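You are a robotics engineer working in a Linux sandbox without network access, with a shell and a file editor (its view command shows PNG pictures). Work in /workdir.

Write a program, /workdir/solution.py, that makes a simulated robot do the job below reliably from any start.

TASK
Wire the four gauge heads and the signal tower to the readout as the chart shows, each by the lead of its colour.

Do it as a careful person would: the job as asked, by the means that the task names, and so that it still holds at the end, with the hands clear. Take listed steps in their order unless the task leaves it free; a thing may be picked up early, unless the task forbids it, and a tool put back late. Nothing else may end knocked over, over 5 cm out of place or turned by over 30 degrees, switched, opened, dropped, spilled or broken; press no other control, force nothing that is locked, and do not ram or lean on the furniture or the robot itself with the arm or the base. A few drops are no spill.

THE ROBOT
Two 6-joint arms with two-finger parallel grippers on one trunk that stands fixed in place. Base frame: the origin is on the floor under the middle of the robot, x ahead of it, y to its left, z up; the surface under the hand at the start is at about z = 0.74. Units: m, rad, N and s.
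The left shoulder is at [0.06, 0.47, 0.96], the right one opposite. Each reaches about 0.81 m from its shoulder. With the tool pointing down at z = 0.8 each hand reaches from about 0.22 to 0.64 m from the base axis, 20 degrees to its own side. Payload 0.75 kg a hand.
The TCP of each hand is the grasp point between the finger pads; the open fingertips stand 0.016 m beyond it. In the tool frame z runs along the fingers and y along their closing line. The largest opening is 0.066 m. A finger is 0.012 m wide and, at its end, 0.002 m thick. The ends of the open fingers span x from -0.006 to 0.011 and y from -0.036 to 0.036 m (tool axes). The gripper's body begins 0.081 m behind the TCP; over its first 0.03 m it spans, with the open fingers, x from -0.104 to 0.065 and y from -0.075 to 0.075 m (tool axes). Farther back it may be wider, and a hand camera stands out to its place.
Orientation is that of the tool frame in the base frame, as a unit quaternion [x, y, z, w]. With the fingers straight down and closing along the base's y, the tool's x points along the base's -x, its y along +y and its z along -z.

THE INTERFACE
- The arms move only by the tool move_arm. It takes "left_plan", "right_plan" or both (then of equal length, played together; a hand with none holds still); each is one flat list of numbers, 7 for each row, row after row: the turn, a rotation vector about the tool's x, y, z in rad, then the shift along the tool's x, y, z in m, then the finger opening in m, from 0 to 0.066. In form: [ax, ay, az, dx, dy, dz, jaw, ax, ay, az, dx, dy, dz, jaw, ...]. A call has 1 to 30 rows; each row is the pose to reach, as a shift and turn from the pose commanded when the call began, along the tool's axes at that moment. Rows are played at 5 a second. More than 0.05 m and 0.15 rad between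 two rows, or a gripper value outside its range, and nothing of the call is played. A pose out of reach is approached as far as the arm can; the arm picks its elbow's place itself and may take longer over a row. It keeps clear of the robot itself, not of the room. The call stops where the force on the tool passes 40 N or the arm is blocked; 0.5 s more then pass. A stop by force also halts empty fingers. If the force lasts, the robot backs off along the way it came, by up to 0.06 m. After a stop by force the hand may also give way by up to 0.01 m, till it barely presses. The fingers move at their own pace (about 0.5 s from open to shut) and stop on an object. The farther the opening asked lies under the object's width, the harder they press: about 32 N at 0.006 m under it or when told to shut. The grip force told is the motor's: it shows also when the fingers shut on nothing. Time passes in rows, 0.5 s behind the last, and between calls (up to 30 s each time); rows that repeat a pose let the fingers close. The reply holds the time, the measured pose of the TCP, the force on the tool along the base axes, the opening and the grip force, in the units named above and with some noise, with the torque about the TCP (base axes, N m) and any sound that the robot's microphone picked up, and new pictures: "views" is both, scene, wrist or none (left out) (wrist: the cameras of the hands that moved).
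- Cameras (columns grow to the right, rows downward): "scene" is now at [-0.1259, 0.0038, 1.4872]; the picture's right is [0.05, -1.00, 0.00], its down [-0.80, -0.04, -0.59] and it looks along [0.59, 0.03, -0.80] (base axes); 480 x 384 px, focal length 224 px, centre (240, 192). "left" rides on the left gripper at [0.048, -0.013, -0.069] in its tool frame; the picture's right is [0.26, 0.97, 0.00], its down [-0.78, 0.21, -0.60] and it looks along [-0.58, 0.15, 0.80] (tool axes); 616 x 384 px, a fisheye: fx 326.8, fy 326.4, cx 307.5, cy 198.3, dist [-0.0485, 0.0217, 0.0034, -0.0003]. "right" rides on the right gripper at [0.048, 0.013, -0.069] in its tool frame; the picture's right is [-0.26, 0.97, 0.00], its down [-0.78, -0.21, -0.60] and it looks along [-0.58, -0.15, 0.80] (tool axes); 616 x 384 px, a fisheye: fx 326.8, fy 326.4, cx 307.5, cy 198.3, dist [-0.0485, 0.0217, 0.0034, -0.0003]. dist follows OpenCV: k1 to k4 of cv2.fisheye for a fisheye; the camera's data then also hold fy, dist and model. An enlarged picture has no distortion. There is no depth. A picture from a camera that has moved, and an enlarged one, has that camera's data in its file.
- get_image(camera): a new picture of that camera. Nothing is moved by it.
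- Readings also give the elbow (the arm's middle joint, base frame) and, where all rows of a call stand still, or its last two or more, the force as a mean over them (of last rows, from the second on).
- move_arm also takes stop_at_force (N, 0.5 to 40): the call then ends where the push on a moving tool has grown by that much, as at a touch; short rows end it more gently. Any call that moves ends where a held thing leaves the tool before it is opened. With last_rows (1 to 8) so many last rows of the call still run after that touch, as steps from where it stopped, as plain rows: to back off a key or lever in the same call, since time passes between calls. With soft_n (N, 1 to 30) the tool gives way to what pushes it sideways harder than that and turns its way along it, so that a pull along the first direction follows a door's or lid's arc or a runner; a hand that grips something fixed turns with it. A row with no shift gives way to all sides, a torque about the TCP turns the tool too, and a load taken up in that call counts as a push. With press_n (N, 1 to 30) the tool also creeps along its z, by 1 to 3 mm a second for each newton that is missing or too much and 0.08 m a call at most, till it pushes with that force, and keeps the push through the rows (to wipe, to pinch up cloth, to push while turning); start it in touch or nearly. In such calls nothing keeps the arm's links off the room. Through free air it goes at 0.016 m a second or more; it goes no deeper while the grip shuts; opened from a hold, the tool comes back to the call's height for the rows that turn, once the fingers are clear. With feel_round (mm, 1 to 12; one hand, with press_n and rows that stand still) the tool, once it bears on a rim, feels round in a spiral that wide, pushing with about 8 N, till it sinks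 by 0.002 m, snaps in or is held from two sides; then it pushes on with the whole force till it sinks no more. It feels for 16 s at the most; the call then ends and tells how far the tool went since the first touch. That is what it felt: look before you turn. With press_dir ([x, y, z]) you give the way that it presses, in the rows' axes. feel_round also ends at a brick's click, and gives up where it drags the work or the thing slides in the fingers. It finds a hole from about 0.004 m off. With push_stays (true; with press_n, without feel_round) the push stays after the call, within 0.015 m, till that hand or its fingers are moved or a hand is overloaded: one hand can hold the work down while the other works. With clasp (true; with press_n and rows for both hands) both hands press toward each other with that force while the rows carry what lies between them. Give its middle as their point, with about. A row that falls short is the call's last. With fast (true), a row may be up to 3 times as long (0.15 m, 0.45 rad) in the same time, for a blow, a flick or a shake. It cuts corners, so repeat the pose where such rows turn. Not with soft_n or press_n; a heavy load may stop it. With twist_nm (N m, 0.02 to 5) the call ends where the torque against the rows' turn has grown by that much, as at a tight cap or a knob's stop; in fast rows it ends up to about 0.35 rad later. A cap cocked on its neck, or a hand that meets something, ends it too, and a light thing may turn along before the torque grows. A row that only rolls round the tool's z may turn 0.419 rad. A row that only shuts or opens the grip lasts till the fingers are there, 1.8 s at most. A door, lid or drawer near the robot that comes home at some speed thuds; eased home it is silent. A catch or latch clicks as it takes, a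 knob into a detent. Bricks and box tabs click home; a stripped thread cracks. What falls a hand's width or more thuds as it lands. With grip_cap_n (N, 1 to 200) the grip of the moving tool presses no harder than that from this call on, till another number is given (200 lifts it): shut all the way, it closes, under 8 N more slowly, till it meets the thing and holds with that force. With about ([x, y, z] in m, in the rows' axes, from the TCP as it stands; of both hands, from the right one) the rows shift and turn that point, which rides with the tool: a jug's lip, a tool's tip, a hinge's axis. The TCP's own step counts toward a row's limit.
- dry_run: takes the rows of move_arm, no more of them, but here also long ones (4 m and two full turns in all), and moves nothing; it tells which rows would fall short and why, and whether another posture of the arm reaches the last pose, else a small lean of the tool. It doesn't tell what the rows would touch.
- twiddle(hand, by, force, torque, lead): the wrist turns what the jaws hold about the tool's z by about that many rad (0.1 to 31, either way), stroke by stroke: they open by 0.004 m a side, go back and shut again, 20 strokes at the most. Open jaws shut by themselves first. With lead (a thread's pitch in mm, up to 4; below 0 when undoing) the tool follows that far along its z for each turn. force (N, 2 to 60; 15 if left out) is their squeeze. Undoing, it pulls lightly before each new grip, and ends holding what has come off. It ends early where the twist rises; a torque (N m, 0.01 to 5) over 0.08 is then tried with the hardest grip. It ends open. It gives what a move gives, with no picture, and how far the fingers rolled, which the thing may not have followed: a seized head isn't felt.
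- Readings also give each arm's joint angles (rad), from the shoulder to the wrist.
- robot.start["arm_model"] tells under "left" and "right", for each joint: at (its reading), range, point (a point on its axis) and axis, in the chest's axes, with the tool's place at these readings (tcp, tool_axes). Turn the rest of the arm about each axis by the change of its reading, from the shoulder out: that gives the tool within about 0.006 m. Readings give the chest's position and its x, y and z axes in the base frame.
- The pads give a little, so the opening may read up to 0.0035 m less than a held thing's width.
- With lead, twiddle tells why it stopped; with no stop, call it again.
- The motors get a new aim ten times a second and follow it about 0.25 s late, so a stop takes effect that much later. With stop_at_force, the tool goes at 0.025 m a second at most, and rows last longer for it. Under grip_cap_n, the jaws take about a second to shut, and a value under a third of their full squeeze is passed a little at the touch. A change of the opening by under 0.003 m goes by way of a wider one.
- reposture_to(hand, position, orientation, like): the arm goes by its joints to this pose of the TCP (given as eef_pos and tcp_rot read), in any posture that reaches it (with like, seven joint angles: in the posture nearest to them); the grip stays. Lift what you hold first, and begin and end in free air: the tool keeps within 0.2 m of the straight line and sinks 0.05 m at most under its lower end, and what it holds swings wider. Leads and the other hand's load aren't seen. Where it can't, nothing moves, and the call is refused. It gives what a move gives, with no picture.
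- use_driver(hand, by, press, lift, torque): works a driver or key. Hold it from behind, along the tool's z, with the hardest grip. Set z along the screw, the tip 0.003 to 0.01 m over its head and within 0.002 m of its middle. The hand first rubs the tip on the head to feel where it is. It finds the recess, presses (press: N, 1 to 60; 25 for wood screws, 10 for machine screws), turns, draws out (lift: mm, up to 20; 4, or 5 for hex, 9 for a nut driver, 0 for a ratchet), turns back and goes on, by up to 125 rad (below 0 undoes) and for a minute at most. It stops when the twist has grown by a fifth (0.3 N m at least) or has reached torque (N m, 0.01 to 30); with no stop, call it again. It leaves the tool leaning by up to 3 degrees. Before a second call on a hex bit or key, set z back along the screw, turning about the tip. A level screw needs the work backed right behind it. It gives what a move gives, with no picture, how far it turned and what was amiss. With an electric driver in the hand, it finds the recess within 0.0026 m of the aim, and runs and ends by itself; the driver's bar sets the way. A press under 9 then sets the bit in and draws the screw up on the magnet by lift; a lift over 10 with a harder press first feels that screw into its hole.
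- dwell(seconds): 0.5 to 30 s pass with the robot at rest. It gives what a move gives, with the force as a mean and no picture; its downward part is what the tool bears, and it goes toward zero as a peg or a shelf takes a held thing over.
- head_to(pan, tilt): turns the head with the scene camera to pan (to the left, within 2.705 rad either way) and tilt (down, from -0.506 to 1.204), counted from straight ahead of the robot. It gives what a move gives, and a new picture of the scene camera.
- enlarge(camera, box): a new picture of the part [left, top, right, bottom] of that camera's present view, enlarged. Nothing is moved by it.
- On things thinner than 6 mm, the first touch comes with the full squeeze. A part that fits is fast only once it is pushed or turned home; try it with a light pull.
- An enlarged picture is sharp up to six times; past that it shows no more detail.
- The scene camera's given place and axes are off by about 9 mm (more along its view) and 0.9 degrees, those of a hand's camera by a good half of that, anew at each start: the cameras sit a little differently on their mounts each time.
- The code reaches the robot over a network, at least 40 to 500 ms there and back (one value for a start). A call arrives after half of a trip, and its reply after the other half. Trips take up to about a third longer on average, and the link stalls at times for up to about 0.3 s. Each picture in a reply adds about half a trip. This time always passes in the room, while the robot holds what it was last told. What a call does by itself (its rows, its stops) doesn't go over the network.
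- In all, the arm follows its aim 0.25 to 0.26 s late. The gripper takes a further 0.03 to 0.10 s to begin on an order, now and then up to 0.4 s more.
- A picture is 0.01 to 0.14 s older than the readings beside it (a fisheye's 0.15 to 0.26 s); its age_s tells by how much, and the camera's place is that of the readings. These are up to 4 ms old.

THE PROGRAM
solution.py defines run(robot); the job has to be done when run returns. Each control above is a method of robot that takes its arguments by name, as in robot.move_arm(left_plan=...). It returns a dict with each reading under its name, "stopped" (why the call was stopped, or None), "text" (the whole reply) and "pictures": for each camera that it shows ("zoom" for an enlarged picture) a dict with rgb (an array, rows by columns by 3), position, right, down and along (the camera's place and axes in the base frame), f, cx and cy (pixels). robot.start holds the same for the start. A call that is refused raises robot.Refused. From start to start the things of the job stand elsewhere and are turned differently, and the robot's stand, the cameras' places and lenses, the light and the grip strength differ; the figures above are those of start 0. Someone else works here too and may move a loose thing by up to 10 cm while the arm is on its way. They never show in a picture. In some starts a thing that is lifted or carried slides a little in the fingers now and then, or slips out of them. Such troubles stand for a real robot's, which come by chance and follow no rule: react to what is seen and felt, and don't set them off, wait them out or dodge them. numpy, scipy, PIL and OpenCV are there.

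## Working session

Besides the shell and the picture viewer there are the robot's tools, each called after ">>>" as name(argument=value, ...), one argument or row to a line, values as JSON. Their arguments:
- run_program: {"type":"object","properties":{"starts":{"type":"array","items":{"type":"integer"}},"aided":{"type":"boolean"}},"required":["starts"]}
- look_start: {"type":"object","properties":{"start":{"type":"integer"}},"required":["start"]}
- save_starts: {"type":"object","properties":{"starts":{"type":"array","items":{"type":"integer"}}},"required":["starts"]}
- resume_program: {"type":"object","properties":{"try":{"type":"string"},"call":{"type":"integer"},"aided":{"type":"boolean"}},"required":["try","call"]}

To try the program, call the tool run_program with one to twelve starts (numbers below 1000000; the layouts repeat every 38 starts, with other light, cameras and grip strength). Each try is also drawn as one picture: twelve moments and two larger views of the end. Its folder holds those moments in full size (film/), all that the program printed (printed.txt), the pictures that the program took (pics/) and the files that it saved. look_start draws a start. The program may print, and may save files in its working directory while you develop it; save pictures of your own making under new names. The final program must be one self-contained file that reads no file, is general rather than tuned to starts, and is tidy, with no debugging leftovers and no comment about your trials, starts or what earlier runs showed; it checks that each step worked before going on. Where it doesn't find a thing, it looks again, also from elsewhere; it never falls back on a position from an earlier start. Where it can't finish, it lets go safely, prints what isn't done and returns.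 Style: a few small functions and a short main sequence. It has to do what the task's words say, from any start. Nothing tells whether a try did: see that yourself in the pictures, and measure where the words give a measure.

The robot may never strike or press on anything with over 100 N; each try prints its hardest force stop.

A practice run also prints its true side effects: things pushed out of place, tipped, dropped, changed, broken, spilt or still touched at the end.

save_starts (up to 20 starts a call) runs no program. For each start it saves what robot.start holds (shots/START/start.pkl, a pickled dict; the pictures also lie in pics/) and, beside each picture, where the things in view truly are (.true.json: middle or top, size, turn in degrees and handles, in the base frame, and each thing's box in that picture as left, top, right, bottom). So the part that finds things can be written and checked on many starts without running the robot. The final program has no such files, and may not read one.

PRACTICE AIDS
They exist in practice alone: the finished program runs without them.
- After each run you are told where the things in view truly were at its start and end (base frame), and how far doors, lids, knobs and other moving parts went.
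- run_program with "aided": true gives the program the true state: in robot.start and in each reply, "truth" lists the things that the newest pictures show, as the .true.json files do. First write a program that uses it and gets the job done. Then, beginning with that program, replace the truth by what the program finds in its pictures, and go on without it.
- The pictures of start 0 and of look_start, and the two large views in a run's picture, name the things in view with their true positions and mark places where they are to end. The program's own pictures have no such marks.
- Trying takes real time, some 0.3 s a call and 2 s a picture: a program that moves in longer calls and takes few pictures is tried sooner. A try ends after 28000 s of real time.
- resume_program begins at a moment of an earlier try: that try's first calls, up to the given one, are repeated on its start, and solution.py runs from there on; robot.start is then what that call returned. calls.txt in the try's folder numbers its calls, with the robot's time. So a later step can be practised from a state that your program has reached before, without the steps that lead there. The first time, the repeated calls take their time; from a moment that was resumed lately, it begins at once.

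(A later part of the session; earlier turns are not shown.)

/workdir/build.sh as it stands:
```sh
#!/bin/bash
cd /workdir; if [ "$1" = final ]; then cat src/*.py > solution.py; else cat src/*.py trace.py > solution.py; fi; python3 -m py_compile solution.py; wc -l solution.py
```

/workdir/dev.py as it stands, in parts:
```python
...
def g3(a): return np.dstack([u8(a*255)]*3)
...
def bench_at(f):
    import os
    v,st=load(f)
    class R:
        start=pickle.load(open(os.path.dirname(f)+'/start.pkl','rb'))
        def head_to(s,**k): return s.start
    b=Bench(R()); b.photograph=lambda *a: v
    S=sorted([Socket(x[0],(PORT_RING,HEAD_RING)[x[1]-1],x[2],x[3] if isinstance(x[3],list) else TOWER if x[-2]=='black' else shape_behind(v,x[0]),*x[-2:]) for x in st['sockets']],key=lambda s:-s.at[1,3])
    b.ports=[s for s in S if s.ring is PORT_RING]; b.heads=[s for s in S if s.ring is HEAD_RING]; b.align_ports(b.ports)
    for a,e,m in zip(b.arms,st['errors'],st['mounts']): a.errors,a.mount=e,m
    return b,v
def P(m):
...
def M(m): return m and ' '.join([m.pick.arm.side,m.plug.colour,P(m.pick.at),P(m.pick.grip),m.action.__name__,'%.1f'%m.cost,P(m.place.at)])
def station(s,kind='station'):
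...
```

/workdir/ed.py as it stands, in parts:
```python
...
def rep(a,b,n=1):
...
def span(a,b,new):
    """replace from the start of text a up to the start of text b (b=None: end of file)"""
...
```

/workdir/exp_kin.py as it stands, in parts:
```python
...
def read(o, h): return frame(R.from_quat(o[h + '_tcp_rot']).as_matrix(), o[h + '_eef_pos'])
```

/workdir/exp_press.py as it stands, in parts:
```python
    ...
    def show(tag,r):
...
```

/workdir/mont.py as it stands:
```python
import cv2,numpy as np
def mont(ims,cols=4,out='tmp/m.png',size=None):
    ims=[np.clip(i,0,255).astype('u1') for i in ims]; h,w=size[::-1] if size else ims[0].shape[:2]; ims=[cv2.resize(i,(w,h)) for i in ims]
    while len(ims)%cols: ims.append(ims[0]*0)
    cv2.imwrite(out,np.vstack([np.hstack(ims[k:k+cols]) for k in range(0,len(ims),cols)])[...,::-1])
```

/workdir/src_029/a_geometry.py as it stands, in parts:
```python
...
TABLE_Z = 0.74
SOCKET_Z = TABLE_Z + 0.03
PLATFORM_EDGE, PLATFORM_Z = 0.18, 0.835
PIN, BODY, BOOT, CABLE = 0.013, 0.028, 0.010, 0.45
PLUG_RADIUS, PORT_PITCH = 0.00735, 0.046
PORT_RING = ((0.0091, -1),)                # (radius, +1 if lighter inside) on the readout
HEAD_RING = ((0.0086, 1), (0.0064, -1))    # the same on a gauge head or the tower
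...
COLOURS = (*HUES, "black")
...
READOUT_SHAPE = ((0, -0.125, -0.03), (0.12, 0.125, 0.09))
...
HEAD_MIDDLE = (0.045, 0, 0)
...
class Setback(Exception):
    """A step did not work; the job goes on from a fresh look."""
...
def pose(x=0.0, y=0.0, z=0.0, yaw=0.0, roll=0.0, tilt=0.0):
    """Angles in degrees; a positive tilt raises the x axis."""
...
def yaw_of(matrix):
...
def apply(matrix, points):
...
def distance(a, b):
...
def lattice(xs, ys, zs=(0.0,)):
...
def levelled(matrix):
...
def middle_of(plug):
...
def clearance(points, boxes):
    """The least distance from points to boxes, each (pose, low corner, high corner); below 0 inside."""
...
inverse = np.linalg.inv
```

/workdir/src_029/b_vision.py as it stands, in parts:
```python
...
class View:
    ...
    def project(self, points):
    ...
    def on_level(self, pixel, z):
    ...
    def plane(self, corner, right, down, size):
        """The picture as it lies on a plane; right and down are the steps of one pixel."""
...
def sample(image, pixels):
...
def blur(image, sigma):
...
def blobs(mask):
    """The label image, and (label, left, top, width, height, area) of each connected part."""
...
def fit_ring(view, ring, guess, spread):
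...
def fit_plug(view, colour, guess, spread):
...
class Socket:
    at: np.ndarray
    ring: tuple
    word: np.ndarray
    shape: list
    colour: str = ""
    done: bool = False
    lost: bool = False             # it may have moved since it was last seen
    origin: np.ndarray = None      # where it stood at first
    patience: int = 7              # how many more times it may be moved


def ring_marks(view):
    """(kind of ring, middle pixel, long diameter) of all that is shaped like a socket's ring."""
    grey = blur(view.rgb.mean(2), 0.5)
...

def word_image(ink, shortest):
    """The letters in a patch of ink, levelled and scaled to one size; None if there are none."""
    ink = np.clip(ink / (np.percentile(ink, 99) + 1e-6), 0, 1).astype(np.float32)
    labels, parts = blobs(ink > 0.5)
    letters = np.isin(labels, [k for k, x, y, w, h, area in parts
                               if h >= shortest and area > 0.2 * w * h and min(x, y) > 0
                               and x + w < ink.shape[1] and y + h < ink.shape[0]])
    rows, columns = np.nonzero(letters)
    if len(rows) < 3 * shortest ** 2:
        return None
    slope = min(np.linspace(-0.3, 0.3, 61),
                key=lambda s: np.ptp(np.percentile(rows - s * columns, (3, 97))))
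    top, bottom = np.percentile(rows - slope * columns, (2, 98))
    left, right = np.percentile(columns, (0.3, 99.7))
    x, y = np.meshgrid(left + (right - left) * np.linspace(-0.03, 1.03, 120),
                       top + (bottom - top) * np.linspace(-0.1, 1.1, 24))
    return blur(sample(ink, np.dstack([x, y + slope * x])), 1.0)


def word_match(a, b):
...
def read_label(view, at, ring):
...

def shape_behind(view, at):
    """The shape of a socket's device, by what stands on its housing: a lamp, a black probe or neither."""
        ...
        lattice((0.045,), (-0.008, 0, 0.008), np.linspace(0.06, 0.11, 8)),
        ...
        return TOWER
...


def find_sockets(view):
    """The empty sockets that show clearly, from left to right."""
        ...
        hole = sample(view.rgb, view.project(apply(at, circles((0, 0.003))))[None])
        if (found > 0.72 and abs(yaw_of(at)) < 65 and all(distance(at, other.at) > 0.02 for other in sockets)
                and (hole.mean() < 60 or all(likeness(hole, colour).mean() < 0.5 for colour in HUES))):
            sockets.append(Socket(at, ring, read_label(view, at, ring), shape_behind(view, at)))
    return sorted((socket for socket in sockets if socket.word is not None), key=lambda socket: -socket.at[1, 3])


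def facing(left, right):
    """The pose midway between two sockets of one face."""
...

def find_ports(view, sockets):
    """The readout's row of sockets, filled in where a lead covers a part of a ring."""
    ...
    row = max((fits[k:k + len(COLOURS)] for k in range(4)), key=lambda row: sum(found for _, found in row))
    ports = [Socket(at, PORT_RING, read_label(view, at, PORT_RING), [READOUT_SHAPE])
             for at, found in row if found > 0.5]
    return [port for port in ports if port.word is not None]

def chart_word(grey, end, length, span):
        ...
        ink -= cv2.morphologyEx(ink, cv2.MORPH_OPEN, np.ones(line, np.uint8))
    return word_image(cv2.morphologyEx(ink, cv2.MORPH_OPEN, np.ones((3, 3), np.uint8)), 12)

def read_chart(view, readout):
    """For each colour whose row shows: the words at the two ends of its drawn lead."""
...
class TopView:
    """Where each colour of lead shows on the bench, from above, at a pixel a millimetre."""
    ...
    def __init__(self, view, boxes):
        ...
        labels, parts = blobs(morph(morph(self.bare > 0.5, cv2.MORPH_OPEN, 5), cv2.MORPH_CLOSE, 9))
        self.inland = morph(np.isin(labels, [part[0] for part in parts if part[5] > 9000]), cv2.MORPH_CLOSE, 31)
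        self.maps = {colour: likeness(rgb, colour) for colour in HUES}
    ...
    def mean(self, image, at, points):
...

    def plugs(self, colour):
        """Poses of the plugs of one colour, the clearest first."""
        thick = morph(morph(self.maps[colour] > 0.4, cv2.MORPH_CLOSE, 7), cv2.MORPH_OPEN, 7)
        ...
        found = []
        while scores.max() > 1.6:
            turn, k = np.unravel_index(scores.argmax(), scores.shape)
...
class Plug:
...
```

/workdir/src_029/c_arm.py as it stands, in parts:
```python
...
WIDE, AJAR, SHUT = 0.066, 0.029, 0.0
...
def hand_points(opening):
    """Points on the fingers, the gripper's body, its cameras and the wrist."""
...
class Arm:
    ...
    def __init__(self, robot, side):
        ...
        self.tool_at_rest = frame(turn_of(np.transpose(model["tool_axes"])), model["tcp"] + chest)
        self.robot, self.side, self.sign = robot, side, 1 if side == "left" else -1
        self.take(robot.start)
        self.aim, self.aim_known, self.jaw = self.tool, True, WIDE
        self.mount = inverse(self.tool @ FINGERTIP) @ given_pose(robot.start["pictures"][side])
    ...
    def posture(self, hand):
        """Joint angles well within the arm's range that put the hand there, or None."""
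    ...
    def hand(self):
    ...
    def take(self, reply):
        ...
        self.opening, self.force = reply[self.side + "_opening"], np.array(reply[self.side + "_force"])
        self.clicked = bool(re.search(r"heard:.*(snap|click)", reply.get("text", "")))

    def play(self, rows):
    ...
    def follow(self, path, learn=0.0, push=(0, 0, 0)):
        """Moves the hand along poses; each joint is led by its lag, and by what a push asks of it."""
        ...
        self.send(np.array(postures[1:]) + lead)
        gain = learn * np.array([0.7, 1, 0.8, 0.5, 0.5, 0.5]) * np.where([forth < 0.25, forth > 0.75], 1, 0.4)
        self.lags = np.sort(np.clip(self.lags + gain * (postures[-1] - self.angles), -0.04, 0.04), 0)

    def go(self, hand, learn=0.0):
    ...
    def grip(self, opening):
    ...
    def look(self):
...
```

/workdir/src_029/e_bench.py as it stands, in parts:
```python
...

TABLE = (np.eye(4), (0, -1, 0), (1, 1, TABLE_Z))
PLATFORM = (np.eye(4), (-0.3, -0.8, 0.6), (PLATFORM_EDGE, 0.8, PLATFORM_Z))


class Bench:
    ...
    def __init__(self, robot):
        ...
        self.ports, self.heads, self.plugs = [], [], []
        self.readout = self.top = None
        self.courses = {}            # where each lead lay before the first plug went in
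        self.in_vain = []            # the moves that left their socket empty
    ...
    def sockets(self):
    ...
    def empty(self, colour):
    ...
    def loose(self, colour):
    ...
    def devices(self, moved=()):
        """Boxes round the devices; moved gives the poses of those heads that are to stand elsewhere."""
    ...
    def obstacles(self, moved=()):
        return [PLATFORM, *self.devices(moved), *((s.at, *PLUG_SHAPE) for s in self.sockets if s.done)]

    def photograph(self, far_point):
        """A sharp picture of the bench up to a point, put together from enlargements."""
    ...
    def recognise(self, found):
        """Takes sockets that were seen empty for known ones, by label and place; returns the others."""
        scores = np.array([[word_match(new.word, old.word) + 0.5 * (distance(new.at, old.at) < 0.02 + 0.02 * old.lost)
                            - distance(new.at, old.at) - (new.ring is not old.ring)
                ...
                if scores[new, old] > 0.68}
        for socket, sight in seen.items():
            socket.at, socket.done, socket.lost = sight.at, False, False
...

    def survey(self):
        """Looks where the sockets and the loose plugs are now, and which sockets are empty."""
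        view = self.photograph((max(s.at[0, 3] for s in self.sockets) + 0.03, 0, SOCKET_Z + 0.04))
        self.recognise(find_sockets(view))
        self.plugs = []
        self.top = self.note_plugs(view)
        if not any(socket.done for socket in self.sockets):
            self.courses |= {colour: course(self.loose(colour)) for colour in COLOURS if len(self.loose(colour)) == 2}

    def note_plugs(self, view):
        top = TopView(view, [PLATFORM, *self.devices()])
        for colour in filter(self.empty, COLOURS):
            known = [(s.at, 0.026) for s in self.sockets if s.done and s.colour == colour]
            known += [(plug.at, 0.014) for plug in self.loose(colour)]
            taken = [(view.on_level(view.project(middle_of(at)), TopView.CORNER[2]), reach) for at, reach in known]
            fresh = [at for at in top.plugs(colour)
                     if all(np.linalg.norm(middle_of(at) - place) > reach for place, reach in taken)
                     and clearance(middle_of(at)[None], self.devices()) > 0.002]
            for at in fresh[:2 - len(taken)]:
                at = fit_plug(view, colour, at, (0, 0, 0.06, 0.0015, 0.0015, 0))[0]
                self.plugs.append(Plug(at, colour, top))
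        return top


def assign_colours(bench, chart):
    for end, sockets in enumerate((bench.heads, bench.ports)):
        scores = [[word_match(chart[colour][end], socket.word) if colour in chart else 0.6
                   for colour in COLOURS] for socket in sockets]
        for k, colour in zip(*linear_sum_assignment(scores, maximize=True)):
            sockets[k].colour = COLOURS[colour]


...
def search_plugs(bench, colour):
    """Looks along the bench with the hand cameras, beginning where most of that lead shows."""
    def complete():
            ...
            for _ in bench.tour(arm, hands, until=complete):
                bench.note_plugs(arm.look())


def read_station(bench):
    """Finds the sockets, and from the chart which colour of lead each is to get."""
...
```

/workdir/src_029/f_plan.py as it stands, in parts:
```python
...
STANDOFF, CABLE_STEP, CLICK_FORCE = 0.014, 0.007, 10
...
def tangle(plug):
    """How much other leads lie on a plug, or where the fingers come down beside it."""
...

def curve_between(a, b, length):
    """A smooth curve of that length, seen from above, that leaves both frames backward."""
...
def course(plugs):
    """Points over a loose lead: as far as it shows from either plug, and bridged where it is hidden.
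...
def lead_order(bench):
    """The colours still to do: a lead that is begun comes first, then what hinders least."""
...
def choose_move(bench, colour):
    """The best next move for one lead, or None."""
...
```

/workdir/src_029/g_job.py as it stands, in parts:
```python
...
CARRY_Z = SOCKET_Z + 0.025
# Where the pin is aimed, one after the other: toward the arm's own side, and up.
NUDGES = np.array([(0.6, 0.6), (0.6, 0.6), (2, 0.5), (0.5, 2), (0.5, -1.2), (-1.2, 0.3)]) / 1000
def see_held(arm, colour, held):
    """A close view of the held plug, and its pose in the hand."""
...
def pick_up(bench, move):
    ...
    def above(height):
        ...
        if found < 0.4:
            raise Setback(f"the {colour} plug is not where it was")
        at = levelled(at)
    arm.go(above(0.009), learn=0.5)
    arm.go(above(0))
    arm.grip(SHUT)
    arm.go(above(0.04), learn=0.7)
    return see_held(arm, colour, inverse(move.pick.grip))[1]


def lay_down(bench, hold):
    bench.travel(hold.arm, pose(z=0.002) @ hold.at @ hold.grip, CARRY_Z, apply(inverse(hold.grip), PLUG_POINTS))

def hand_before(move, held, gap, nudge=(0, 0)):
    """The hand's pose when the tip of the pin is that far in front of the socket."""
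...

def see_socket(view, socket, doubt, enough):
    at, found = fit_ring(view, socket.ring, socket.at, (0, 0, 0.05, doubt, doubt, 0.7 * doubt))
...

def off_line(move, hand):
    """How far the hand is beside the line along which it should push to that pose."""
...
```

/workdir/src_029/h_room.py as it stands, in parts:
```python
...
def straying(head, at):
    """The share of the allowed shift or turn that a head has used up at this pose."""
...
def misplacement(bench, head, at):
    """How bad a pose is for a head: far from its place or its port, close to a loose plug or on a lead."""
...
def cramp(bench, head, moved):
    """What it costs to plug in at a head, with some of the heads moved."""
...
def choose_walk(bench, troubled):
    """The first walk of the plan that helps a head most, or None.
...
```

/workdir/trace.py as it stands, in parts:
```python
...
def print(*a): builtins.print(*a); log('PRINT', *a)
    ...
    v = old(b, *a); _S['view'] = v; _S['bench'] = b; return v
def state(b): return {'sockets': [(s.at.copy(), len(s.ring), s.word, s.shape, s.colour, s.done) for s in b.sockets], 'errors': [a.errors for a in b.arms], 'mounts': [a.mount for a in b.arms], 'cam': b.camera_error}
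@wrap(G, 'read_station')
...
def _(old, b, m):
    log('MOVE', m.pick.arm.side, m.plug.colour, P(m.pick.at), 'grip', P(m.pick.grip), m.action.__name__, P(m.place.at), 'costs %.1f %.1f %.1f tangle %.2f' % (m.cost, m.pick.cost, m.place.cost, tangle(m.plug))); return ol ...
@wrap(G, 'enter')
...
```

```bash
cd /workdir && grep -n "TABLE\b" src/*.py | head; cat > tmp/e.py <<'E'
from ed import *
# arm
rep('''        self.robot, self.side, self.sign = robot, side, 1 if side == "left" else -1
''','''        self.robot, self.side, self.sign = robot, side, 1 if side == "left" else -1
        self.popped = False                                  # a plug was heard coming out
''')
rep('''        self.clicked = bool(re.search(r"heard:.*(snap|click)", reply.get("text", "")))
''','''        self.clicked = bool(re.search("heard:.*(snap|click)", reply.get("text", "")))
        self.popped |= bool(re.search("heard:.*pop", reply.get("text", "")))
''')
rep('''        gain = learn * np.array([0.7, 1, 0.8, 0.5, 0.5, 0.5]) * np.where([forth < 0.25, forth > 0.75], 1, 0.4)
        self.lags = np.sort(np.clip(self.lags + gain * (postures[-1] - self.angles), -0.04, 0.04), 0)
''','''        if self.aim_known and distance(self.hand, path[-1]) < 0.025:
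            gain = learn * np.array([0.7, 1, 0.8, 0.5, 0.5, 0.5]) * np.where([forth < 0.25, forth > 0.75], 1, 0.4)
            self.lags = np.sort(np.clip(self.lags + gain * (postures[-1] - self.angles), -0.04, 0.04), 0)
''')
# vision
rep('''        if (found > 0.72 and abs(yaw_of(at)) < 65 and''','''        if (found > 0.72 and abs(yaw_of(at)) < 80 and''')
rep('''def facing(left, right):''','''def see_seated(view, head):
    """Whether a head shows with its plug in; follows it if its lead has pulled it round."""
    for yaw in sorted(range(-70, 71, 10), key=abs):
        guess = head.at @ pose(*HEAD_MIDDLE, yaw) @ inverse(pose(*HEAD_MIDDLE))
        at, found = fit_plug(view, head.colour, guess, (0, 0, 0.1, 0.005, 0.005, 0))
        word = read_label(view, at, head.ring)
        if found > 0.38 and word is not None and word_match(word, head.word) > 0.7:
            head.at = at if distance(at, head.at) > 0.008 else head.at
            return True
    return False


def facing(left, right):''')
rep('''cv2.MORPH_CLOSE, 31)''','''cv2.MORPH_CLOSE, 51)''')
rep('''    def plugs(self, colour):
        """Poses of the plugs of one colour, the clearest first."""''','''    def plugs(self, colour, least):
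        """Poses of the plugs of one colour that score at least that much, the clearest first."""''')
rep('''while scores.max() > 1.6:''','''while scores.max() > least:''')
# bench
rep('''TABLE = (np.eye(4), (0, -1, 0), (1, 1, TABLE_Z))
PLATFORM = (np.eye(4), (-0.3, -0.8, 0.6), (PLATFORM_EDGE, 0.8, PLATFORM_Z))
''','''PLATFORM = (np.eye(4), (-0.3, -0.8, 0.6), (0.18, 0.8, 0.835))           # on which the arms stand
BRINK = (np.eye(4), (0, -0.8, 0.7), (0.236, 0.8, TABLE_Z - 0.007))      # the gap before the bench
''')
rep('''PLATFORM_EDGE, PLATFORM_Z = 0.18, 0.835
''','')
rep('''return [PLATFORM, *self.devices(moved),''','''return [PLATFORM, BRINK, *self.devices(moved),''')
rep('''        self.readout = self.top = None
''','''        self.readout = self.view = self.top = None
''')
span('''    def survey(self):''','''def assign_colours''','''    def survey(self):
        """Looks where the sockets and the loose plugs are now, and which sockets are empty."""
        self.view = self.photograph((max(s.at[0, 3] for s in self.sockets) + 0.03, 0, SOCKET_Z + 0.04))
        for head in self.heads:
            if head.done:
                head.lost = not see_seated(self.view, head) and any(arm.popped for arm in self.arms)
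        for arm in self.arms:
            arm.popped = False
        self.recognise(find_sockets(self.view))
        self.plugs = []
        self.top = self.note_plugs(self.view)
        if not any(socket.done for socket in self.sockets):
            self.courses |= {colour: course(self.loose(colour)) for colour in COLOURS if len(self.loose(colour)) == 2}

    def note_plugs(self, view, colours=COLOURS, least_score=1.6, least_fit=0):
        top = TopView(view, [PLATFORM, BRINK, *self.devices()])
        for colour in filter(self.empty, colours):
            for guess in top.plugs(colour, least_score):
                known = [(s.at, 0.026) for s in self.sockets if s.done and s.colour == colour]
                known += [(plug.at, 0.014) for plug in self.loose(colour)]
                fresh = all(np.linalg.norm(middle_of(guess) - view.on_level(view.project(middle_of(at)), guess[2, 3]))
                            > reach for at, reach in known)
                if fresh and len(known) < 2 and clearance(middle_of(guess)[None], self.devices()) > 0.002:
                    at, found = fit_plug(view, colour, guess, (0, 0, 0.06, 0.0015, 0.0015, 0))
                    if found >= least_fit:
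                        self.plugs.append(Plug(at, colour, top))
        return top


''')
rep('''< 0.02 + 0.02 * old.lost)''','''< 0.02 + 0.08 * old.lost)''')
rep('''                bench.note_plugs(arm.look())
''','''                bench.note_plugs(arm.look())
    if not bench.loose(colour):
        bench.note_plugs(bench.view, [colour], least_score=1.15, least_fit=0.4)
''')
rep('''    """Looks along the bench with the hand cameras, beginning where most of that lead shows."""''',
'''    """Looks along the bench with the hand cameras; in the end a half-covered plug will do."""''')
E
cat ed.py; PYTHONPATH=. python3 tmp/e.py; grep -n "PLATFORM_\|TABLE\b" src/*.py; cat src/d_calibration.py
```

```text
src/e_bench.py:5:TABLE = (np.eye(4), (0, -1, 0), (1, 1, TABLE_Z))
import glob
def rep(a,b,n=1):
    hits=[f for f in glob.glob('/workdir/src/*.py')+['/workdir/trace.py'] if a in open(f).read()]
    assert sum(open(f).read().count(a) for f in hits)==n,(hits,a)
    for f in hits: s=open(f).read(); open(f,'w').write(s.replace(a,b))
def span(a,b,new):
    """replace from the start of text a up to the start of text b (b=None: end of file)"""
    hits=[f for f in glob.glob('/workdir/src/*.py')+['/workdir/trace.py'] if a in open(f).read()]
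    assert len(hits)==1,(hits,a)
    s=open(hits[0]).read(); i=s.index(a); j=s.index(b,i) if b else len(s); open(hits[0],'w').write(s[:i]+new+s[j:])


# ---------------------------------------------------------------- calibration

ARM_DOUBT = np.r_[np.radians([1, 1, 1, 3, 3, 3]), [0.005] * 3, np.radians([0.5] * 3)]
HEAD_DOUBT = np.r_[np.radians([0.8] * 3), 0.007, 0.007, 0.018]
VIEWPOINTS = ((-0.18, 0.06, 0.19, -10, -10, 38), (-0.12, 0.0, 0.11, 0, -20, 30),
              (-0.13, 0.03, 0.12, 40, -10, 25), (-0.10, 0.05, 0.17, 65, 0, 12),
              (-0.12, 0.15, 0.08, 0, 10, 20), (-0.12, 0.24, 0.12, 10, -15, 15),
              (-0.12, 0.12, 0.12, -45, 0, 30), (-0.10, 0.13, 0.17, -75, 0, 20),
              (-0.19, 0.05, 0.06, -30, 0, 18))


def centre_mount(arm, views):
    """Shifts the hand camera's place so that the open fingertips lie where it sees them."""
    grey = np.max([blur(view.rgb.mean(2), 0.7) for view in views], 0)
    labels, parts = blobs(grey < 0.6 * np.median(grey[:80]))
    fingers = np.isin(labels, [k for k, _, top, _, height, _ in parts if top + height == len(grey)])
    rays = views[0].rays(np.argwhere(fingers)[:, ::-1]) @ arm.mount[:3, :3].T
    rays, eye = rays / -rays[:, 2:], arm.mount[:3, 3]
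    x, y, _ = (eye + rays * eye[2]).T
    tips = [rays[np.argmin(np.where(side * y > 0, x + 0.5 * side * y, 1))] for side in (1, -1)]
    seen_from = -np.mean(tips, 0) * arm.opening / (tips[0][1] - tips[1][1])
    if np.linalg.norm(seen_from - eye) < 0.025:
        arm.mount[:3, 3] = seen_from


def match_rings(view, marks, sockets, doubt):
    """(ray in the camera, socket) for the marks that one small turn of the camera explains."""
    seen = view.rays([pixel for _, pixel, _ in marks])
    places = apply(inverse(view.camera), [socket.at[:3, 3] for socket in sockets])
    expected, sizes = unit(places), 0.018 * view.focal[0] / np.linalg.norm(places, axis=1)
    pairs = np.array([(m, s) for m, (ring, _, size) in enumerate(marks) for s, socket in enumerate(sockets)
                      if ring is socket.ring and 0.7 < size / sizes[s] < 1.4
                      and np.linalg.norm(seen[m] - expected[s]) < 3 * doubt])
    best, most = [], 1.0
    for two in itertools.combinations(pairs, 2):
        m, s = np.transpose(two)
        if m[0] != m[1] and s[0] != s[1]:
            turn = Rotation.align_vectors(expected[s], seen[m])[0]
            miss = np.linalg.norm(turn.apply(seen[pairs[:, 0]]) - expected[pairs[:, 1]], axis=1) / 0.03
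            score = np.maximum(1 - miss ** 2, 0).sum() - 0.2 * (turn.magnitude() / doubt) ** 2
            if score > most:
                best, most = pairs[miss < 1], score
    return [(seen[m], sockets[s]) for m, s in best]


def adjust(bench, sightings):
    """Fits the errors of the arms and of the scene camera to (arm, angles, matched rings)."""
    rays = apply(inverse(bench.camera), [socket.at[:3, 3] for socket in bench.sockets])
    doubts = np.r_[HEAD_DOUBT, ARM_DOUBT, ARM_DOUBT]

    def misses(scaled):
        bench.camera_error, bench.arms[0].errors, bench.arms[1].errors = np.split(scaled * doubts, (6, 18))
        camera = bench.camera
        for socket, ray in zip(bench.sockets, rays @ camera[:3, :3].T):
            socket.at[:3, 3] = camera[:3, 3] + ray * (SOCKET_Z - camera[2, 3]) / ray[2]
        found = [(distance(a.at, b.at) - PORT_PITCH) / 0.0003 for a, b in zip(bench.ports, bench.ports[1:])]
        for arm, angles, matches in sightings:
            into_camera = inverse(arm.camera_at(angles))
            for ray, socket in matches:
                found.extend((unit(apply(into_camera, socket.at[:3, 3])) - ray) / 0.005)
        return np.r_[scaled, np.arcsinh(found)]

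    start = np.r_[bench.camera_error, bench.arms[0].errors, bench.arms[1].errors] / doubts
    misses(start + least_squares(lambda step: misses(start + step), 0 * start, method="lm", ftol=1e-3).x)


def calibrate(bench):
    """Each hand looks at the sockets from several sides, which shows how its readings are off."""
    sightings = []
    adjust(bench, sightings)
    bench.align_ports(bench.ports)
    for arm, port in zip(bench.arms, (bench.ports[0], bench.ports[-1])):
        mirror = (1, arm.sign, 1, arm.sign, arm.sign, 1)
        hands = [port.at @ pose(*np.multiply(viewpoint, mirror)) for viewpoint in VIEWPOINTS]
        shots = [(angles, view := arm.look(), ring_marks(view)) for angles in bench.tour(arm, hands)]
        centre_mount(arm, [view for _, view, _ in shots])
        known = 0
        for angles, view, marks in sorted(shots, key=lambda shot: -len(shot[2])):
            view.camera = arm.camera_at(angles)
            matches = match_rings(view, marks, bench.sockets, 0.03 if known else 0.09) if marks else []
            if len(matches) >= (2 if known else 5):
                known += 1
                sightings.append((arm, angles, matches))
                adjust(bench, sightings)
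        if known < 3:
            raise Setback(f"the {arm.side} hand saw too few sockets")
```

```bash
cd /workdir && cat > t31.py <<'E'
from dev import *
ims=[]
for f,c in (('029_start32/v030','black'),('028_start18','red'),('028_start18','black'),('029_start37','red'),('029_start33','red'),('029_start30','black'),('029_start35','black')):
    b,v=bench_at('runs/%s_survey.pkl'%f if '/' in f else sorted(glob.glob('runs/%s/v*_survey.pkl'%f))[-1]); h=[h for h in b.heads if h.colour==c][0]
    if '35' in f: print(P(h.at),see_seated(v,h),P(h.at))
    at=pose(.499,-.289,.77,-62) if '/' in f else h.at
    half,step=0.05,0.0004
    grey = v.plane(apply(at, (0, half, 0.036)), -step * at[:3, 1], (0, 0, -step),(int(2 * half / step), 72)).mean(2)
    w=read_label(v,at,HEAD_RING); w=np.zeros((24,120),'f4') if w is None else w
    ims+=[g3(grey/255),g3(w),g3(h.word)]
mont(ims,3,size=(400,115))
E
python3 t31.py
```

```text
(484 -394 771 y-5 r0 t-0) True (482 -378 771 y-26 r0 t-0)
```

View /workdir/tmp/m.png

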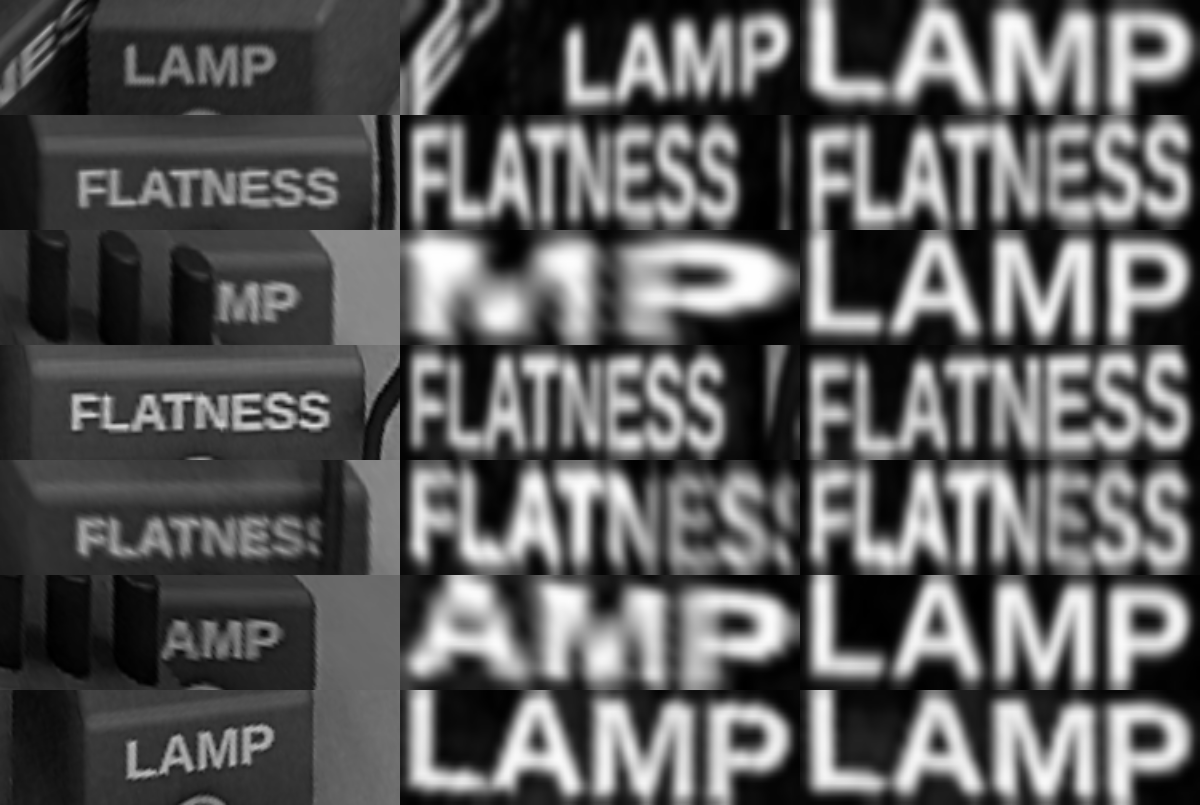

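```bash
cd /workdir && cat > t34.py <<'E'
from dev import *
import os
o=[]
for s in range(38):
    try: b,v=station(s)
    except Exception as e: continue
    so=find_sockets(v); ports=find_ports(v,so); chart=read_chart(v,b.readout)
    m=[]
    for end,S in enumerate(([x for x in so if x.ring is HEAD_RING],ports)):
        best=[];mar=[]
        for x in S:
            c=min(b.sockets,key=lambda k:distance(k.at,x.at)).colour
            if c in chart:
                sc={k:word_match(chart[k][end],x.word) for k in chart}; best.append(sc.pop(c)); mar.append(best[-1]-max(sc.values()))
        m+=[min(best),min(mar)]
    o.append('%d: %d %.2f %.2f %.2f %.2f'%(s,len(chart),*m))
print('\n'.join(o))
E
python3 t34.py > tmp/a.txt; cat > tmp/e.py <<'E'
from ed import *
rep('''< 0.02 + 0.08 * old.lost)''','''< 0.02 + 0.02 * old.lost)''')
rep('''    rows, columns = np.nonzero(letters)
''','''    runs = blobs(cv2.dilate(letters.astype(np.uint8), np.ones((1, int(2.3 * shortest)))))[0]
    rows, columns = np.nonzero(letters & (runs == np.bincount(runs[letters], minlength=1).argmax()))
''')
rep('''    """The letters in a patch of ink, levelled and scaled to one size; None if there are none."""''',
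'''    """The main run of letters in a patch of ink, levelled and scaled to one size; None if there is none."""''')
E
PYTHONPATH=. python3 tmp/e.py; python3 t34.py > tmp/b.txt; diff tmp/a.txt tmp/b.txt; cat tmp/b.txt | tr '\n' ';'
```

```text
13c13
< 12: 5 0.51 0.14 0.94 0.03
---
> 12: 5 0.21 -0.02 0.94 0.03
28c28
< 27: 5 0.42 0.01 0.92 0.08
---
> 27: 5 0.82 0.38 0.92 0.08
35c35
< 34: 5 0.66 0.28 0.93 0.08
---
> 34: 5 0.26 -0.05 0.93 0.08
0: 5 0.92 0.49 0.91 0.02;1: 5 0.81 0.42 0.80 -0.02;2: 5 0.86 0.44 0.94 0.05;3: 5 0.31 -0.01 0.95 0.06;4: 5 0.79 0.38 0.94 0.05;5: 5 0.82 0.41 0.92 0.06;6: 5 0.85 0.43 0.94 0.06;7: 5 0.85 0.42 0.92 0.05;8: 5 0.87 0.45 0.93 0.06;9: 5 0.82 0.40 0.94 0.06;10: 5 0.84 0.40 0.90 0.06;11: 5 0.86 0.45 0.95 0.06;12: 5 0.21 -0.02 0.94 0.03;13: 5 0.82 0.39 0.93 0.04;14: 5 0.88 0.45 0.95 0.05;15: 5 0.82 0.40 0.92 0.06;16: 5 0.88 0.46 0.93 0.06;17: 5 0.85 0.43 0.94 0.06;18: 5 0.86 0.43 0.89 0.04;19: 5 0.86 0.43 0.95 0.07;20: 5 0.88 0.45 0.90 0.05;21: 5 0.87 0.43 0.96 0.05;22: 5 0.80 0.41 0.91 0.05;23: 5 0.75 0.34 0.94 0.06;24: 5 0.88 0.43 0.92 0.04;25: 5 0.85 0.45 0.93 0.06;26: 5 0.90 0.45 0.94 0.04;27: 5 0.82 0.38 0.92 0.08;28: 5 0.20 -0.06 0.94 0.05;29: 5 0.85 0.45 0.93 0.04;30: 5 0.92 0.46 0.91 0.06;31: 5 0.87 0.38 0.94 0.05;32: 5 0.87 0.44 0.94 0.05;33: 5 0.71 0.32 0.90 0.04;34: 5 0.26 -0.05 0.93 0.08;35: 5 0.89 0.45 0.91 0.03;36: 5 0.80 0.40 0.94 0.07;37: 5 0.82 0.41 0.95 0.07;
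```

```bash
cd /workdir && cat > t35.py <<'E'
from dev import *
import dev
ims=[]
old=dev.word_image; raw={}
def wi(ink,sh):
    w=old(ink,sh); raw[id(w)]=(w,np.clip(ink/(np.percentile(ink,99)+1e-6),0,1)); return w
dev.word_image=wi
for s,end in ((3,0),(12,0),(28,0),(34,0),(33,0),(23,0),(1,1),(0,1)):
    b,v=station(s)
    so=find_sockets(v); ports=find_ports(v,so); chart=read_chart(v,b.readout)
    S=([x for x in so if x.ring is HEAD_RING],ports)[end]
    col=lambda x:min(b.sockets,key=lambda k:distance(k.at,x.at)).colour
    x=min(S,key=lambda x:word_match(chart[col(x)][end],x.word)); c=chart[col(x)][end]
    ims+=[g3(raw[id(x.word)][1]),g3(x.word),g3(raw[id(c)][1]),g3(c)]
mont(ims,4,size=(380,115))
E
python3 t35.py
```

```text
(no output)
```

View /workdir/tmp/m.png

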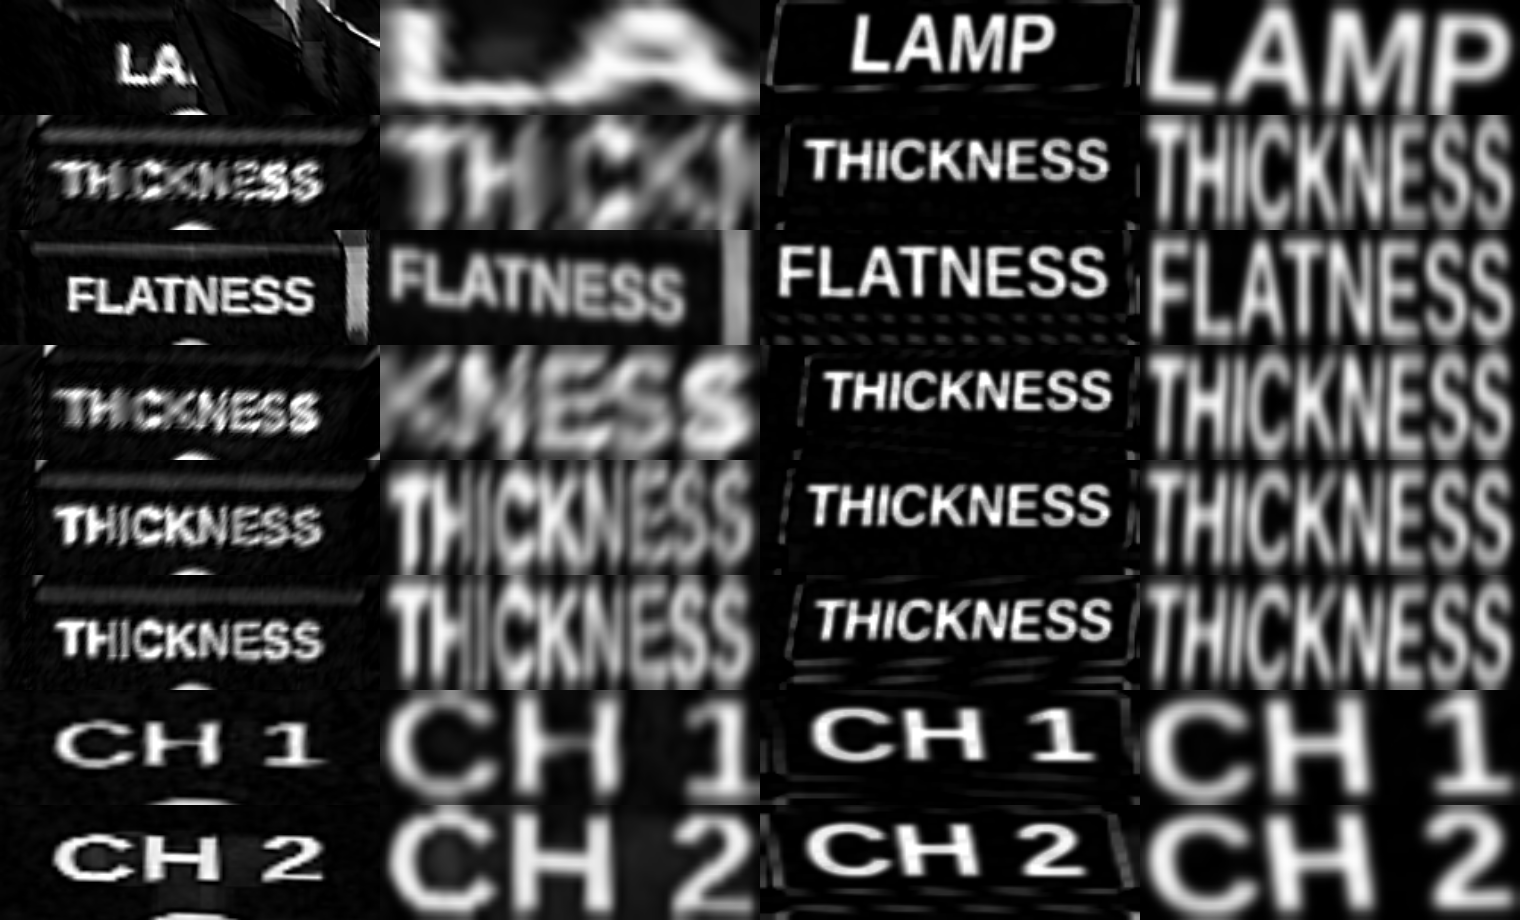

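```bash
cd /workdir && cat > tmp/e.py <<'E'
from ed import *
span('''def word_image(ink, shortest):''','''def shape_behind''','''def word_image(ink):
    """The letters in a patch of ink, levelled and scaled to one size; None if there are none."""
    ink = np.clip(ink / (np.percentile(ink, 99) + 1e-6), 0, 1).astype(np.float32)
    labels, parts = blobs(ink > 0.5)
    letters = np.isin(labels, [k for k, x, y, w, h, area in parts
                               if h >= 12 and area > 0.2 * w * h and min(x, y) > 0
                               and x + w < ink.shape[1] and y + h < ink.shape[0]])
    rows, columns = np.nonzero(letters)
    if len(rows) < 430:
        return None
    slope = min(np.linspace(-0.3, 0.3, 61),
                key=lambda s: np.ptp(np.percentile(rows - s * columns, (3, 97))))
    top, bottom = np.percentile(rows - slope * columns, (2, 98))
    left, right = np.percentile(columns, (0.3, 99.7))
    x, y = np.meshgrid(left + (right - left) * np.linspace(-0.03, 1.03, 120),
                       top + (bottom - top) * np.linspace(-0.1, 1.1, 24))
    return blur(sample(ink, np.dstack([x, y + slope * x])), 1.0)


def word_match(word, label):
    """How well a word of the chart fits into a label, at the place, width and slope that suit it best."""
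    fits = []
    for slope in np.linspace(-0.15, 0.15, 7):
        shear = np.array([[1, 0, 0], [slope, 1, -slope * label.shape[1] / 2]])
        level = cv2.warpAffine(label, shear, label.shape[::-1], flags=cv2.WARP_INVERSE_MAP | cv2.INTER_LINEAR)
        for width in np.geomspace(58, min(label.shape[1], 160), 25).astype(int):
            scores = cv2.matchTemplate(level, cv2.resize(word, (width, len(word))), cv2.TM_CCOEFF_NORMED)
            _, score, _, (left, top) = cv2.minMaxLoc(scores)
            fits.append((score, shear @ [[width / word.shape[1], 0, left], [0, 1, top], [0, 0, 1]]))
    score, warp = max(fits, key=lambda fit: fit[0])
    with suppress(cv2.error):
        if score > 0.65:
            score = cv2.findTransformECC(word, label, warp.astype(np.float32), cv2.MOTION_AFFINE,
                                         (cv2.TERM_CRITERIA_COUNT, 15, 0), None, 1)[0]
    return score


def read_label(view, at, ring):
    """The lettering above a socket, as seen from straight ahead."""
    half, step = (0.025 if ring is PORT_RING else 0.05), 0.0005
    grey = view.plane(apply(at, (0, half, 0.036)), -step * at[:3, 1], (0, 0, -step),
                      (int(2 * half / step), 58)).mean(2)
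    operation = cv2.MORPH_BLACKHAT if ring is PORT_RING else cv2.MORPH_TOPHAT
    return blur(cv2.morphologyEx(grey, operation, np.ones((13, 13), np.uint8)), 1.0)


''')
rep('''    word: np.ndarray
    shape: list
    colour: str = ""
''','''    label: np.ndarray
    shape: list
    colour: str = ""
''')
rep('''    origin: np.ndarray = None      # where it stood at first
''','''    word: np.ndarray = None        # its name on the chart
    origin: np.ndarray = None      # where it stood at first
''')
rep('''    patience: int = 7              # how many more times it may be moved
''','''    patience: int = 7              # how many more times it may be moved

    def named_in(self, label):
        return 0.5 if self.word is None else word_match(self.word, label)
''')
rep('''    return sorted((socket for socket in sockets if socket.word is not None), key=lambda socket: -socket.at[1, 3])''','''    return sorted(sockets, key=lambda socket: -socket.at[1, 3])''')
rep('''        word = read_label(view, at, head.ring)
        if found > 0.38 and word is not None and word_match(word, head.word) > 0.7:''','''        if found > 0.38 and head.named_in(read_label(view, at, head.ring)) > 0.75:''')
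rep('''    ports = [Socket(at, PORT_RING, read_label(view, at, PORT_RING), [READOUT_SHAPE])
             for at, found in row if found > 0.5]
    return [port for port in ports if port.word is not None]''','''    return [Socket(at, PORT_RING, read_label(view, at, PORT_RING), [READOUT_SHAPE])
            for at, found in row if found > 0.5]''')
rep('''np.ones((3, 3), np.uint8)), 12)''','''np.ones((3, 3), np.uint8)))''')
span('''        scores = np.array([[word_match(new.word''','''        for socket, sight in seen.items():''','''        def score(new, old):
            apart = distance(new.at, old.at)
            if new.ring is not old.ring or apart > 0.15:
                return 0
            return old.named_in(new.label) + 0.5 * (apart < (0.04 if old.lost else 0.02)) - apart

        scores = np.array([[score(new, old) for old in self.sockets] for new in found]).reshape(-1, len(self.sockets))
        seen = {self.sockets[old]: found[new] for new, old in zip(*linear_sum_assignment(scores, maximize=True))
                if scores[new, old] > 0.66}
''')
rep('''word_match(chart[colour][end], socket.word)''','''word_match(chart[colour][end], socket.label)''')
rep('''            sockets[k].colour = COLOURS[colour]
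''','''            sockets[k].colour, sockets[k].word = COLOURS[colour], chart.get(COLOURS[colour], (None, None))[end]
''')
E
PYTHONPATH=. python3 tmp/e.py; sed -i 's/x\.word)/x.label)/; s/best\[-1\]-max(sc.values()))/best[-1]-max(sc.values())); W[end].append(max(sc.values()))/; s/^o=\[\]/o=[];W=[[],[]]/' t34.py; echo "print(np.percentile(W[0],[50,90,100]),np.percentile(W[1],[50,90,100]))" >> t34.py; time python3 t34.py | tr '\n' ';'
```

```text
0: 5 0.95 0.36 0.97 0.05;1: 5 0.89 0.30 0.97 0.05;2: 5 0.94 0.36 0.97 0.06;3: 5 0.42 0.11 0.97 0.06;4: 5 0.89 0.36 0.97 0.06;5: 5 0.93 0.35 0.98 0.06;6: 5 0.93 0.36 0.98 0.06;7: 5 0.93 0.32 0.97 0.06;8: 5 0.95 0.32 0.97 0.05;9: 5 0.91 0.32 0.98 0.06;10: 5 0.88 0.32 0.98 0.05;11: 5 0.94 0.37 0.97 0.06;12: 5 0.54 0.06 0.97 0.06;13: 5 0.90 0.31 0.97 0.06;14: 5 0.94 0.34 0.98 0.05;15: 5 0.89 0.35 0.98 0.05;16: 5 0.94 0.33 0.97 0.05;17: 5 0.94 0.34 0.98 0.07;18: 5 0.93 0.34 0.97 0.06;19: 5 0.93 0.33 0.97 0.06;20: 5 0.93 0.31 0.98 0.06;21: 5 0.93 0.34 0.97 0.06;22: 5 0.89 0.31 0.98 0.06;23: 5 0.85 0.34 0.97 0.06;24: 5 0.90 0.31 0.98 0.06;25: 5 0.91 0.34 0.98 0.07;26: 5 0.94 0.34 0.97 0.06;27: 5 0.94 0.33 0.97 0.06;28: 5 0.93 0.32 0.97 0.06;29: 5 0.92 0.34 0.98 0.06;30: 5 0.95 0.31 0.97 0.07;31: 5 0.90 0.32 0.98 0.06;32: 5 0.93 0.34 0.97 0.05;33: 5 0.81 0.30 0.98 0.06;34: 5 0.74 0.22 0.98 0.06;35: 5 0.93 0.34 0.97 0.05;36: 5 0.86 0.31 0.98 0.07;37: 5 0.95 0.36 0.97 0.07;[0.51  0.616 0.643] [0.882 0.921 0.93 ];
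real	3m27.968s
user	3m27.181s
sys	0m3.949s
```

```bash
cd /workdir && cat > tmp/e.py <<'E'
from ed import *
rep('''            raise Setback(f"the {colour} plug is not where it was")
        at = levelled(at)
    arm.go(above(0.009), learn=0.5)
    arm.go(above(0))
    arm.grip(SHUT)
    arm.go(above(0.04), learn=0.7)
''','''            raise Setback(f"the {colour} plug is not where it was")
    arm.go(above(0.009), learn=0.5)
    arm.go(above(0))
    arm.grip(SHUT)
    way_out = [levelled(at) @ pose(-back, 0, rise, tilt=-dip) @ inverse(at) @ above(0) for back, rise, dip in DRAW_OUT]
    room = clearance(np.vstack([apply(hand, hand_points(arm.opening)) for hand in way_out]), bench.obstacles())
    if crossed(move.plug) and room > 0.002 and all(arm.posture(hand) is not None for hand in way_out):
        arm.follow(way_out)
    else:
        arm.go(above(0.04), learn=0.7)
''')
rep('''# Where the pin is aimed,''','''# How a plug is drawn out from under a lead: back, up, and the degrees by which its pin dips.
DRAW_OUT = ((0.006, 0.003, 0), (0.016, 0.004, 10), (0.027, 0.007, 20), (0.038, 0.012, 25), (0.04, 0.035, 25))
# Where the pin is aimed,''')
rep('''def curve_between(a, b, length):''','''def crossed(plug):
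    """Whether a lead runs across the front end of a plug."""
    return all(plug.top.mean(plug.top.clutter, plug.at, lattice(np.linspace(-0.022, 0.03, 53), (side,))) > 0.03
               for side in (-0.011, 0.011))


def curve_between(a, b, length):''')
span('''def see_socket(view''','''def off_line''','''def see_socket(move, held, doubts, enough):
    """Looks at the held plug and the socket before it; returns the plug's pose in the hand, and if both show."""
    arm, socket = move.place.arm, move.socket
    view, held = see_held(arm, socket.colour, held)
    room = clearance(apply(hand_before(move, held, -PIN), hand_points(arm.opening)), [(socket.at, *socket.shape[0])])
    if room < 0 or arm.posture(hand_before(move, held, 0)) is None:
        raise Setback(f"the {socket.colour} plug cannot be pushed in as it is held")
    fits = [fit_ring(view, socket.ring, socket.at, doubt * np.array([0, 0, 12, 1, 1, 0.7])) for doubt in doubts]
    at, score = max(((at, found - 25 * distance(at, socket.at)) for at, found in fits), key=lambda fit: fit[1])
    if score > enough:
        socket.at = at
    return held, score > enough


def line_up(move, held, nudge):
    """Brings the pin close before the socket, by sight of both; returns the plug's pose in the hand."""
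    arm, socket = move.place.arm, move.socket
    for aside in (0, 0.007, 0.014):
        if aside:
            arm.go(hand_before(move, held, STANDOFF, (-aside, 0)))
        held, seen = see_socket(move, held, (0.0015, 0.004), 0.36)
        if seen:
            break
    else:
        socket.lost = True
        raise Setback(f"the socket for the {socket.colour} plug is not where it was")
    if aside:
        arm.go(hand_before(move, held, STANDOFF + 0.002, nudge))
    arm.go(hand_before(move, held, 0.011, nudge), learn=0.6)
    held, _ = see_socket(move, held, (0.0015,), 0.31)
    arm.go(hand_before(move, held, 0.007, nudge), learn=0.6)
    if distance(arm.hand, hand_before(move, held, 0.007, nudge)) > 0.007:
        raise Setback(f"something holds the {socket.colour} plug back")
    return held


''')
rep("len(s.ring), s.word, s.shape","len(s.ring), (s.label, s.word), s.shape")
rep("tangle %.2f' % (m.cost, m.pick.cost, m.place.cost, tangle(m.plug)))","%s tangle %.2f' % (m.cost, m.pick.cost, m.place.cost, 'crossed' * crossed(m.plug), tangle(m.plug)))")
E
PYTHONPATH=. python3 tmp/e.py; python3 - <<'E'
s=open('/workdir/dev.py').read()
s=s.replace("    b.ports=[s for s in S if","    for s in S: s.label,s.word=s.label if isinstance(s.label,tuple) else (None,s.label)\n    b.ports=[s for s in S if")
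open('/workdir/dev.py','w').write(s)
E
cat mv.sh; cat > t36.py <<'E'
from dev import *
b,v=bench_at('runs/029_start32/v026_survey.pkl'); t=time.time(); b.survey(); print(time.time()-t,[(p.colour,crossed(p)) for p in b.plugs])
b,v=bench_at('runs/029_start32/v030_survey.pkl')
for h in b.heads: h.origin=h.at.copy()
t=time.time(); b.survey(); print(time.time()-t,[(h.colour,h.done,P(h.at),round(straying(h,h.at),2)) for h in b.heads],[(p.colour,crossed(p)) for p in b.plugs])
print(lead_order(b)); print(M(choose_move(b,'black')))
for head in b.heads:
    tr=misplacement(b, head, head.at) + cramp(b, head, {}); print(head.colour,tr)
    if tr>3.5:
        t=time.time(); w=choose_walk(b,head); print(time.time()-t,w and (w.head.colour,P(w.to),len(w.steps),straying(w.head,w.to)))
E
python3 t36.py; ./build.sh; python3 mock.py runs/015_start4 70 | tail -3
```

```text
#!/bin/bash
# one line per move
grep -E 'SURVEY|MOVE|HOME|SHOVE|ENTER False|PRINT' $1/out.txt | sed -E 's/ +/ /g' | awk '$2=="SURVEY"{printf "\n%s %s d%s p%s",$1,substr($3,1,4),$5,$7} $2=="MOVE"{printf " %s %s %s %s,%s>%s,%s %s c%s t%s",substr($3,1,1),$4,$18,int(substr($5,2)),int($6),int(substr($19,2)),int($20),$23,$(NF-4),$NF} $2=="SHOVE"{printf " shove %s",$3} $2=="ENTER"{printf " miss"} $2=="HOME"{printf " %s/%s",$12,$13} $2=="PRINT"{$1=$2=$3=$4=""; printf " !%s",substr($0,5,60)} END{print ""}'
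4.930202007293701 [('red', False), ('red', False), ('yellow', False), ('yellow', False), ('green', True), ('blue', False), ('blue', False)]
7.244109153747559 [('blue', False, '(625 406 770 y28 r0 t-0)', np.float64(0.0)), ('yellow', False, '(520 257 770 y8 r0 t-0)', np.float64(0.0)), ('green', True, '(471 -119 770 y-23 r0 t-0)', np.float64(0.29)), ('red', False, '(537 -259 770 y3 r0 t-0)', np.float64(0.0)), ('black', False, '(499 -289 770 y-62 r0 t-0)', np.float64(2.54))] [('red', False), ('red', False), ('yellow', False), ('yellow', False), ('green', False), ('blue', False), ('blue', False), ('black', False)]
['green', 'black', 'red', 'yellow', 'blue']
right black (398 -216 747 y-132 r-8 t-0) (-18 0 -4 y-0 r0 t-0) hand_over 4.2 (400 -300 747 y-90 r0 t-0)
blue 0.0577863550860489
yellow 0.0019921110953205184
green 0.2102708905377757
red 30.001463477712463
11.648982524871826 ('black', '(494 -353 770 y-10 r0 t-0)', 3, np.float64(0.34851138070428245))
black 12.222222222222221
11.02853274345398 ('black', '(494 -353 770 y-10 r0 t-0)', 3, np.float64(0.34851138070428245))
1842 solution.py
Still running in the background as job /tmp/bash_jobs.1000/fe659bd415fe (pid 11418).
```

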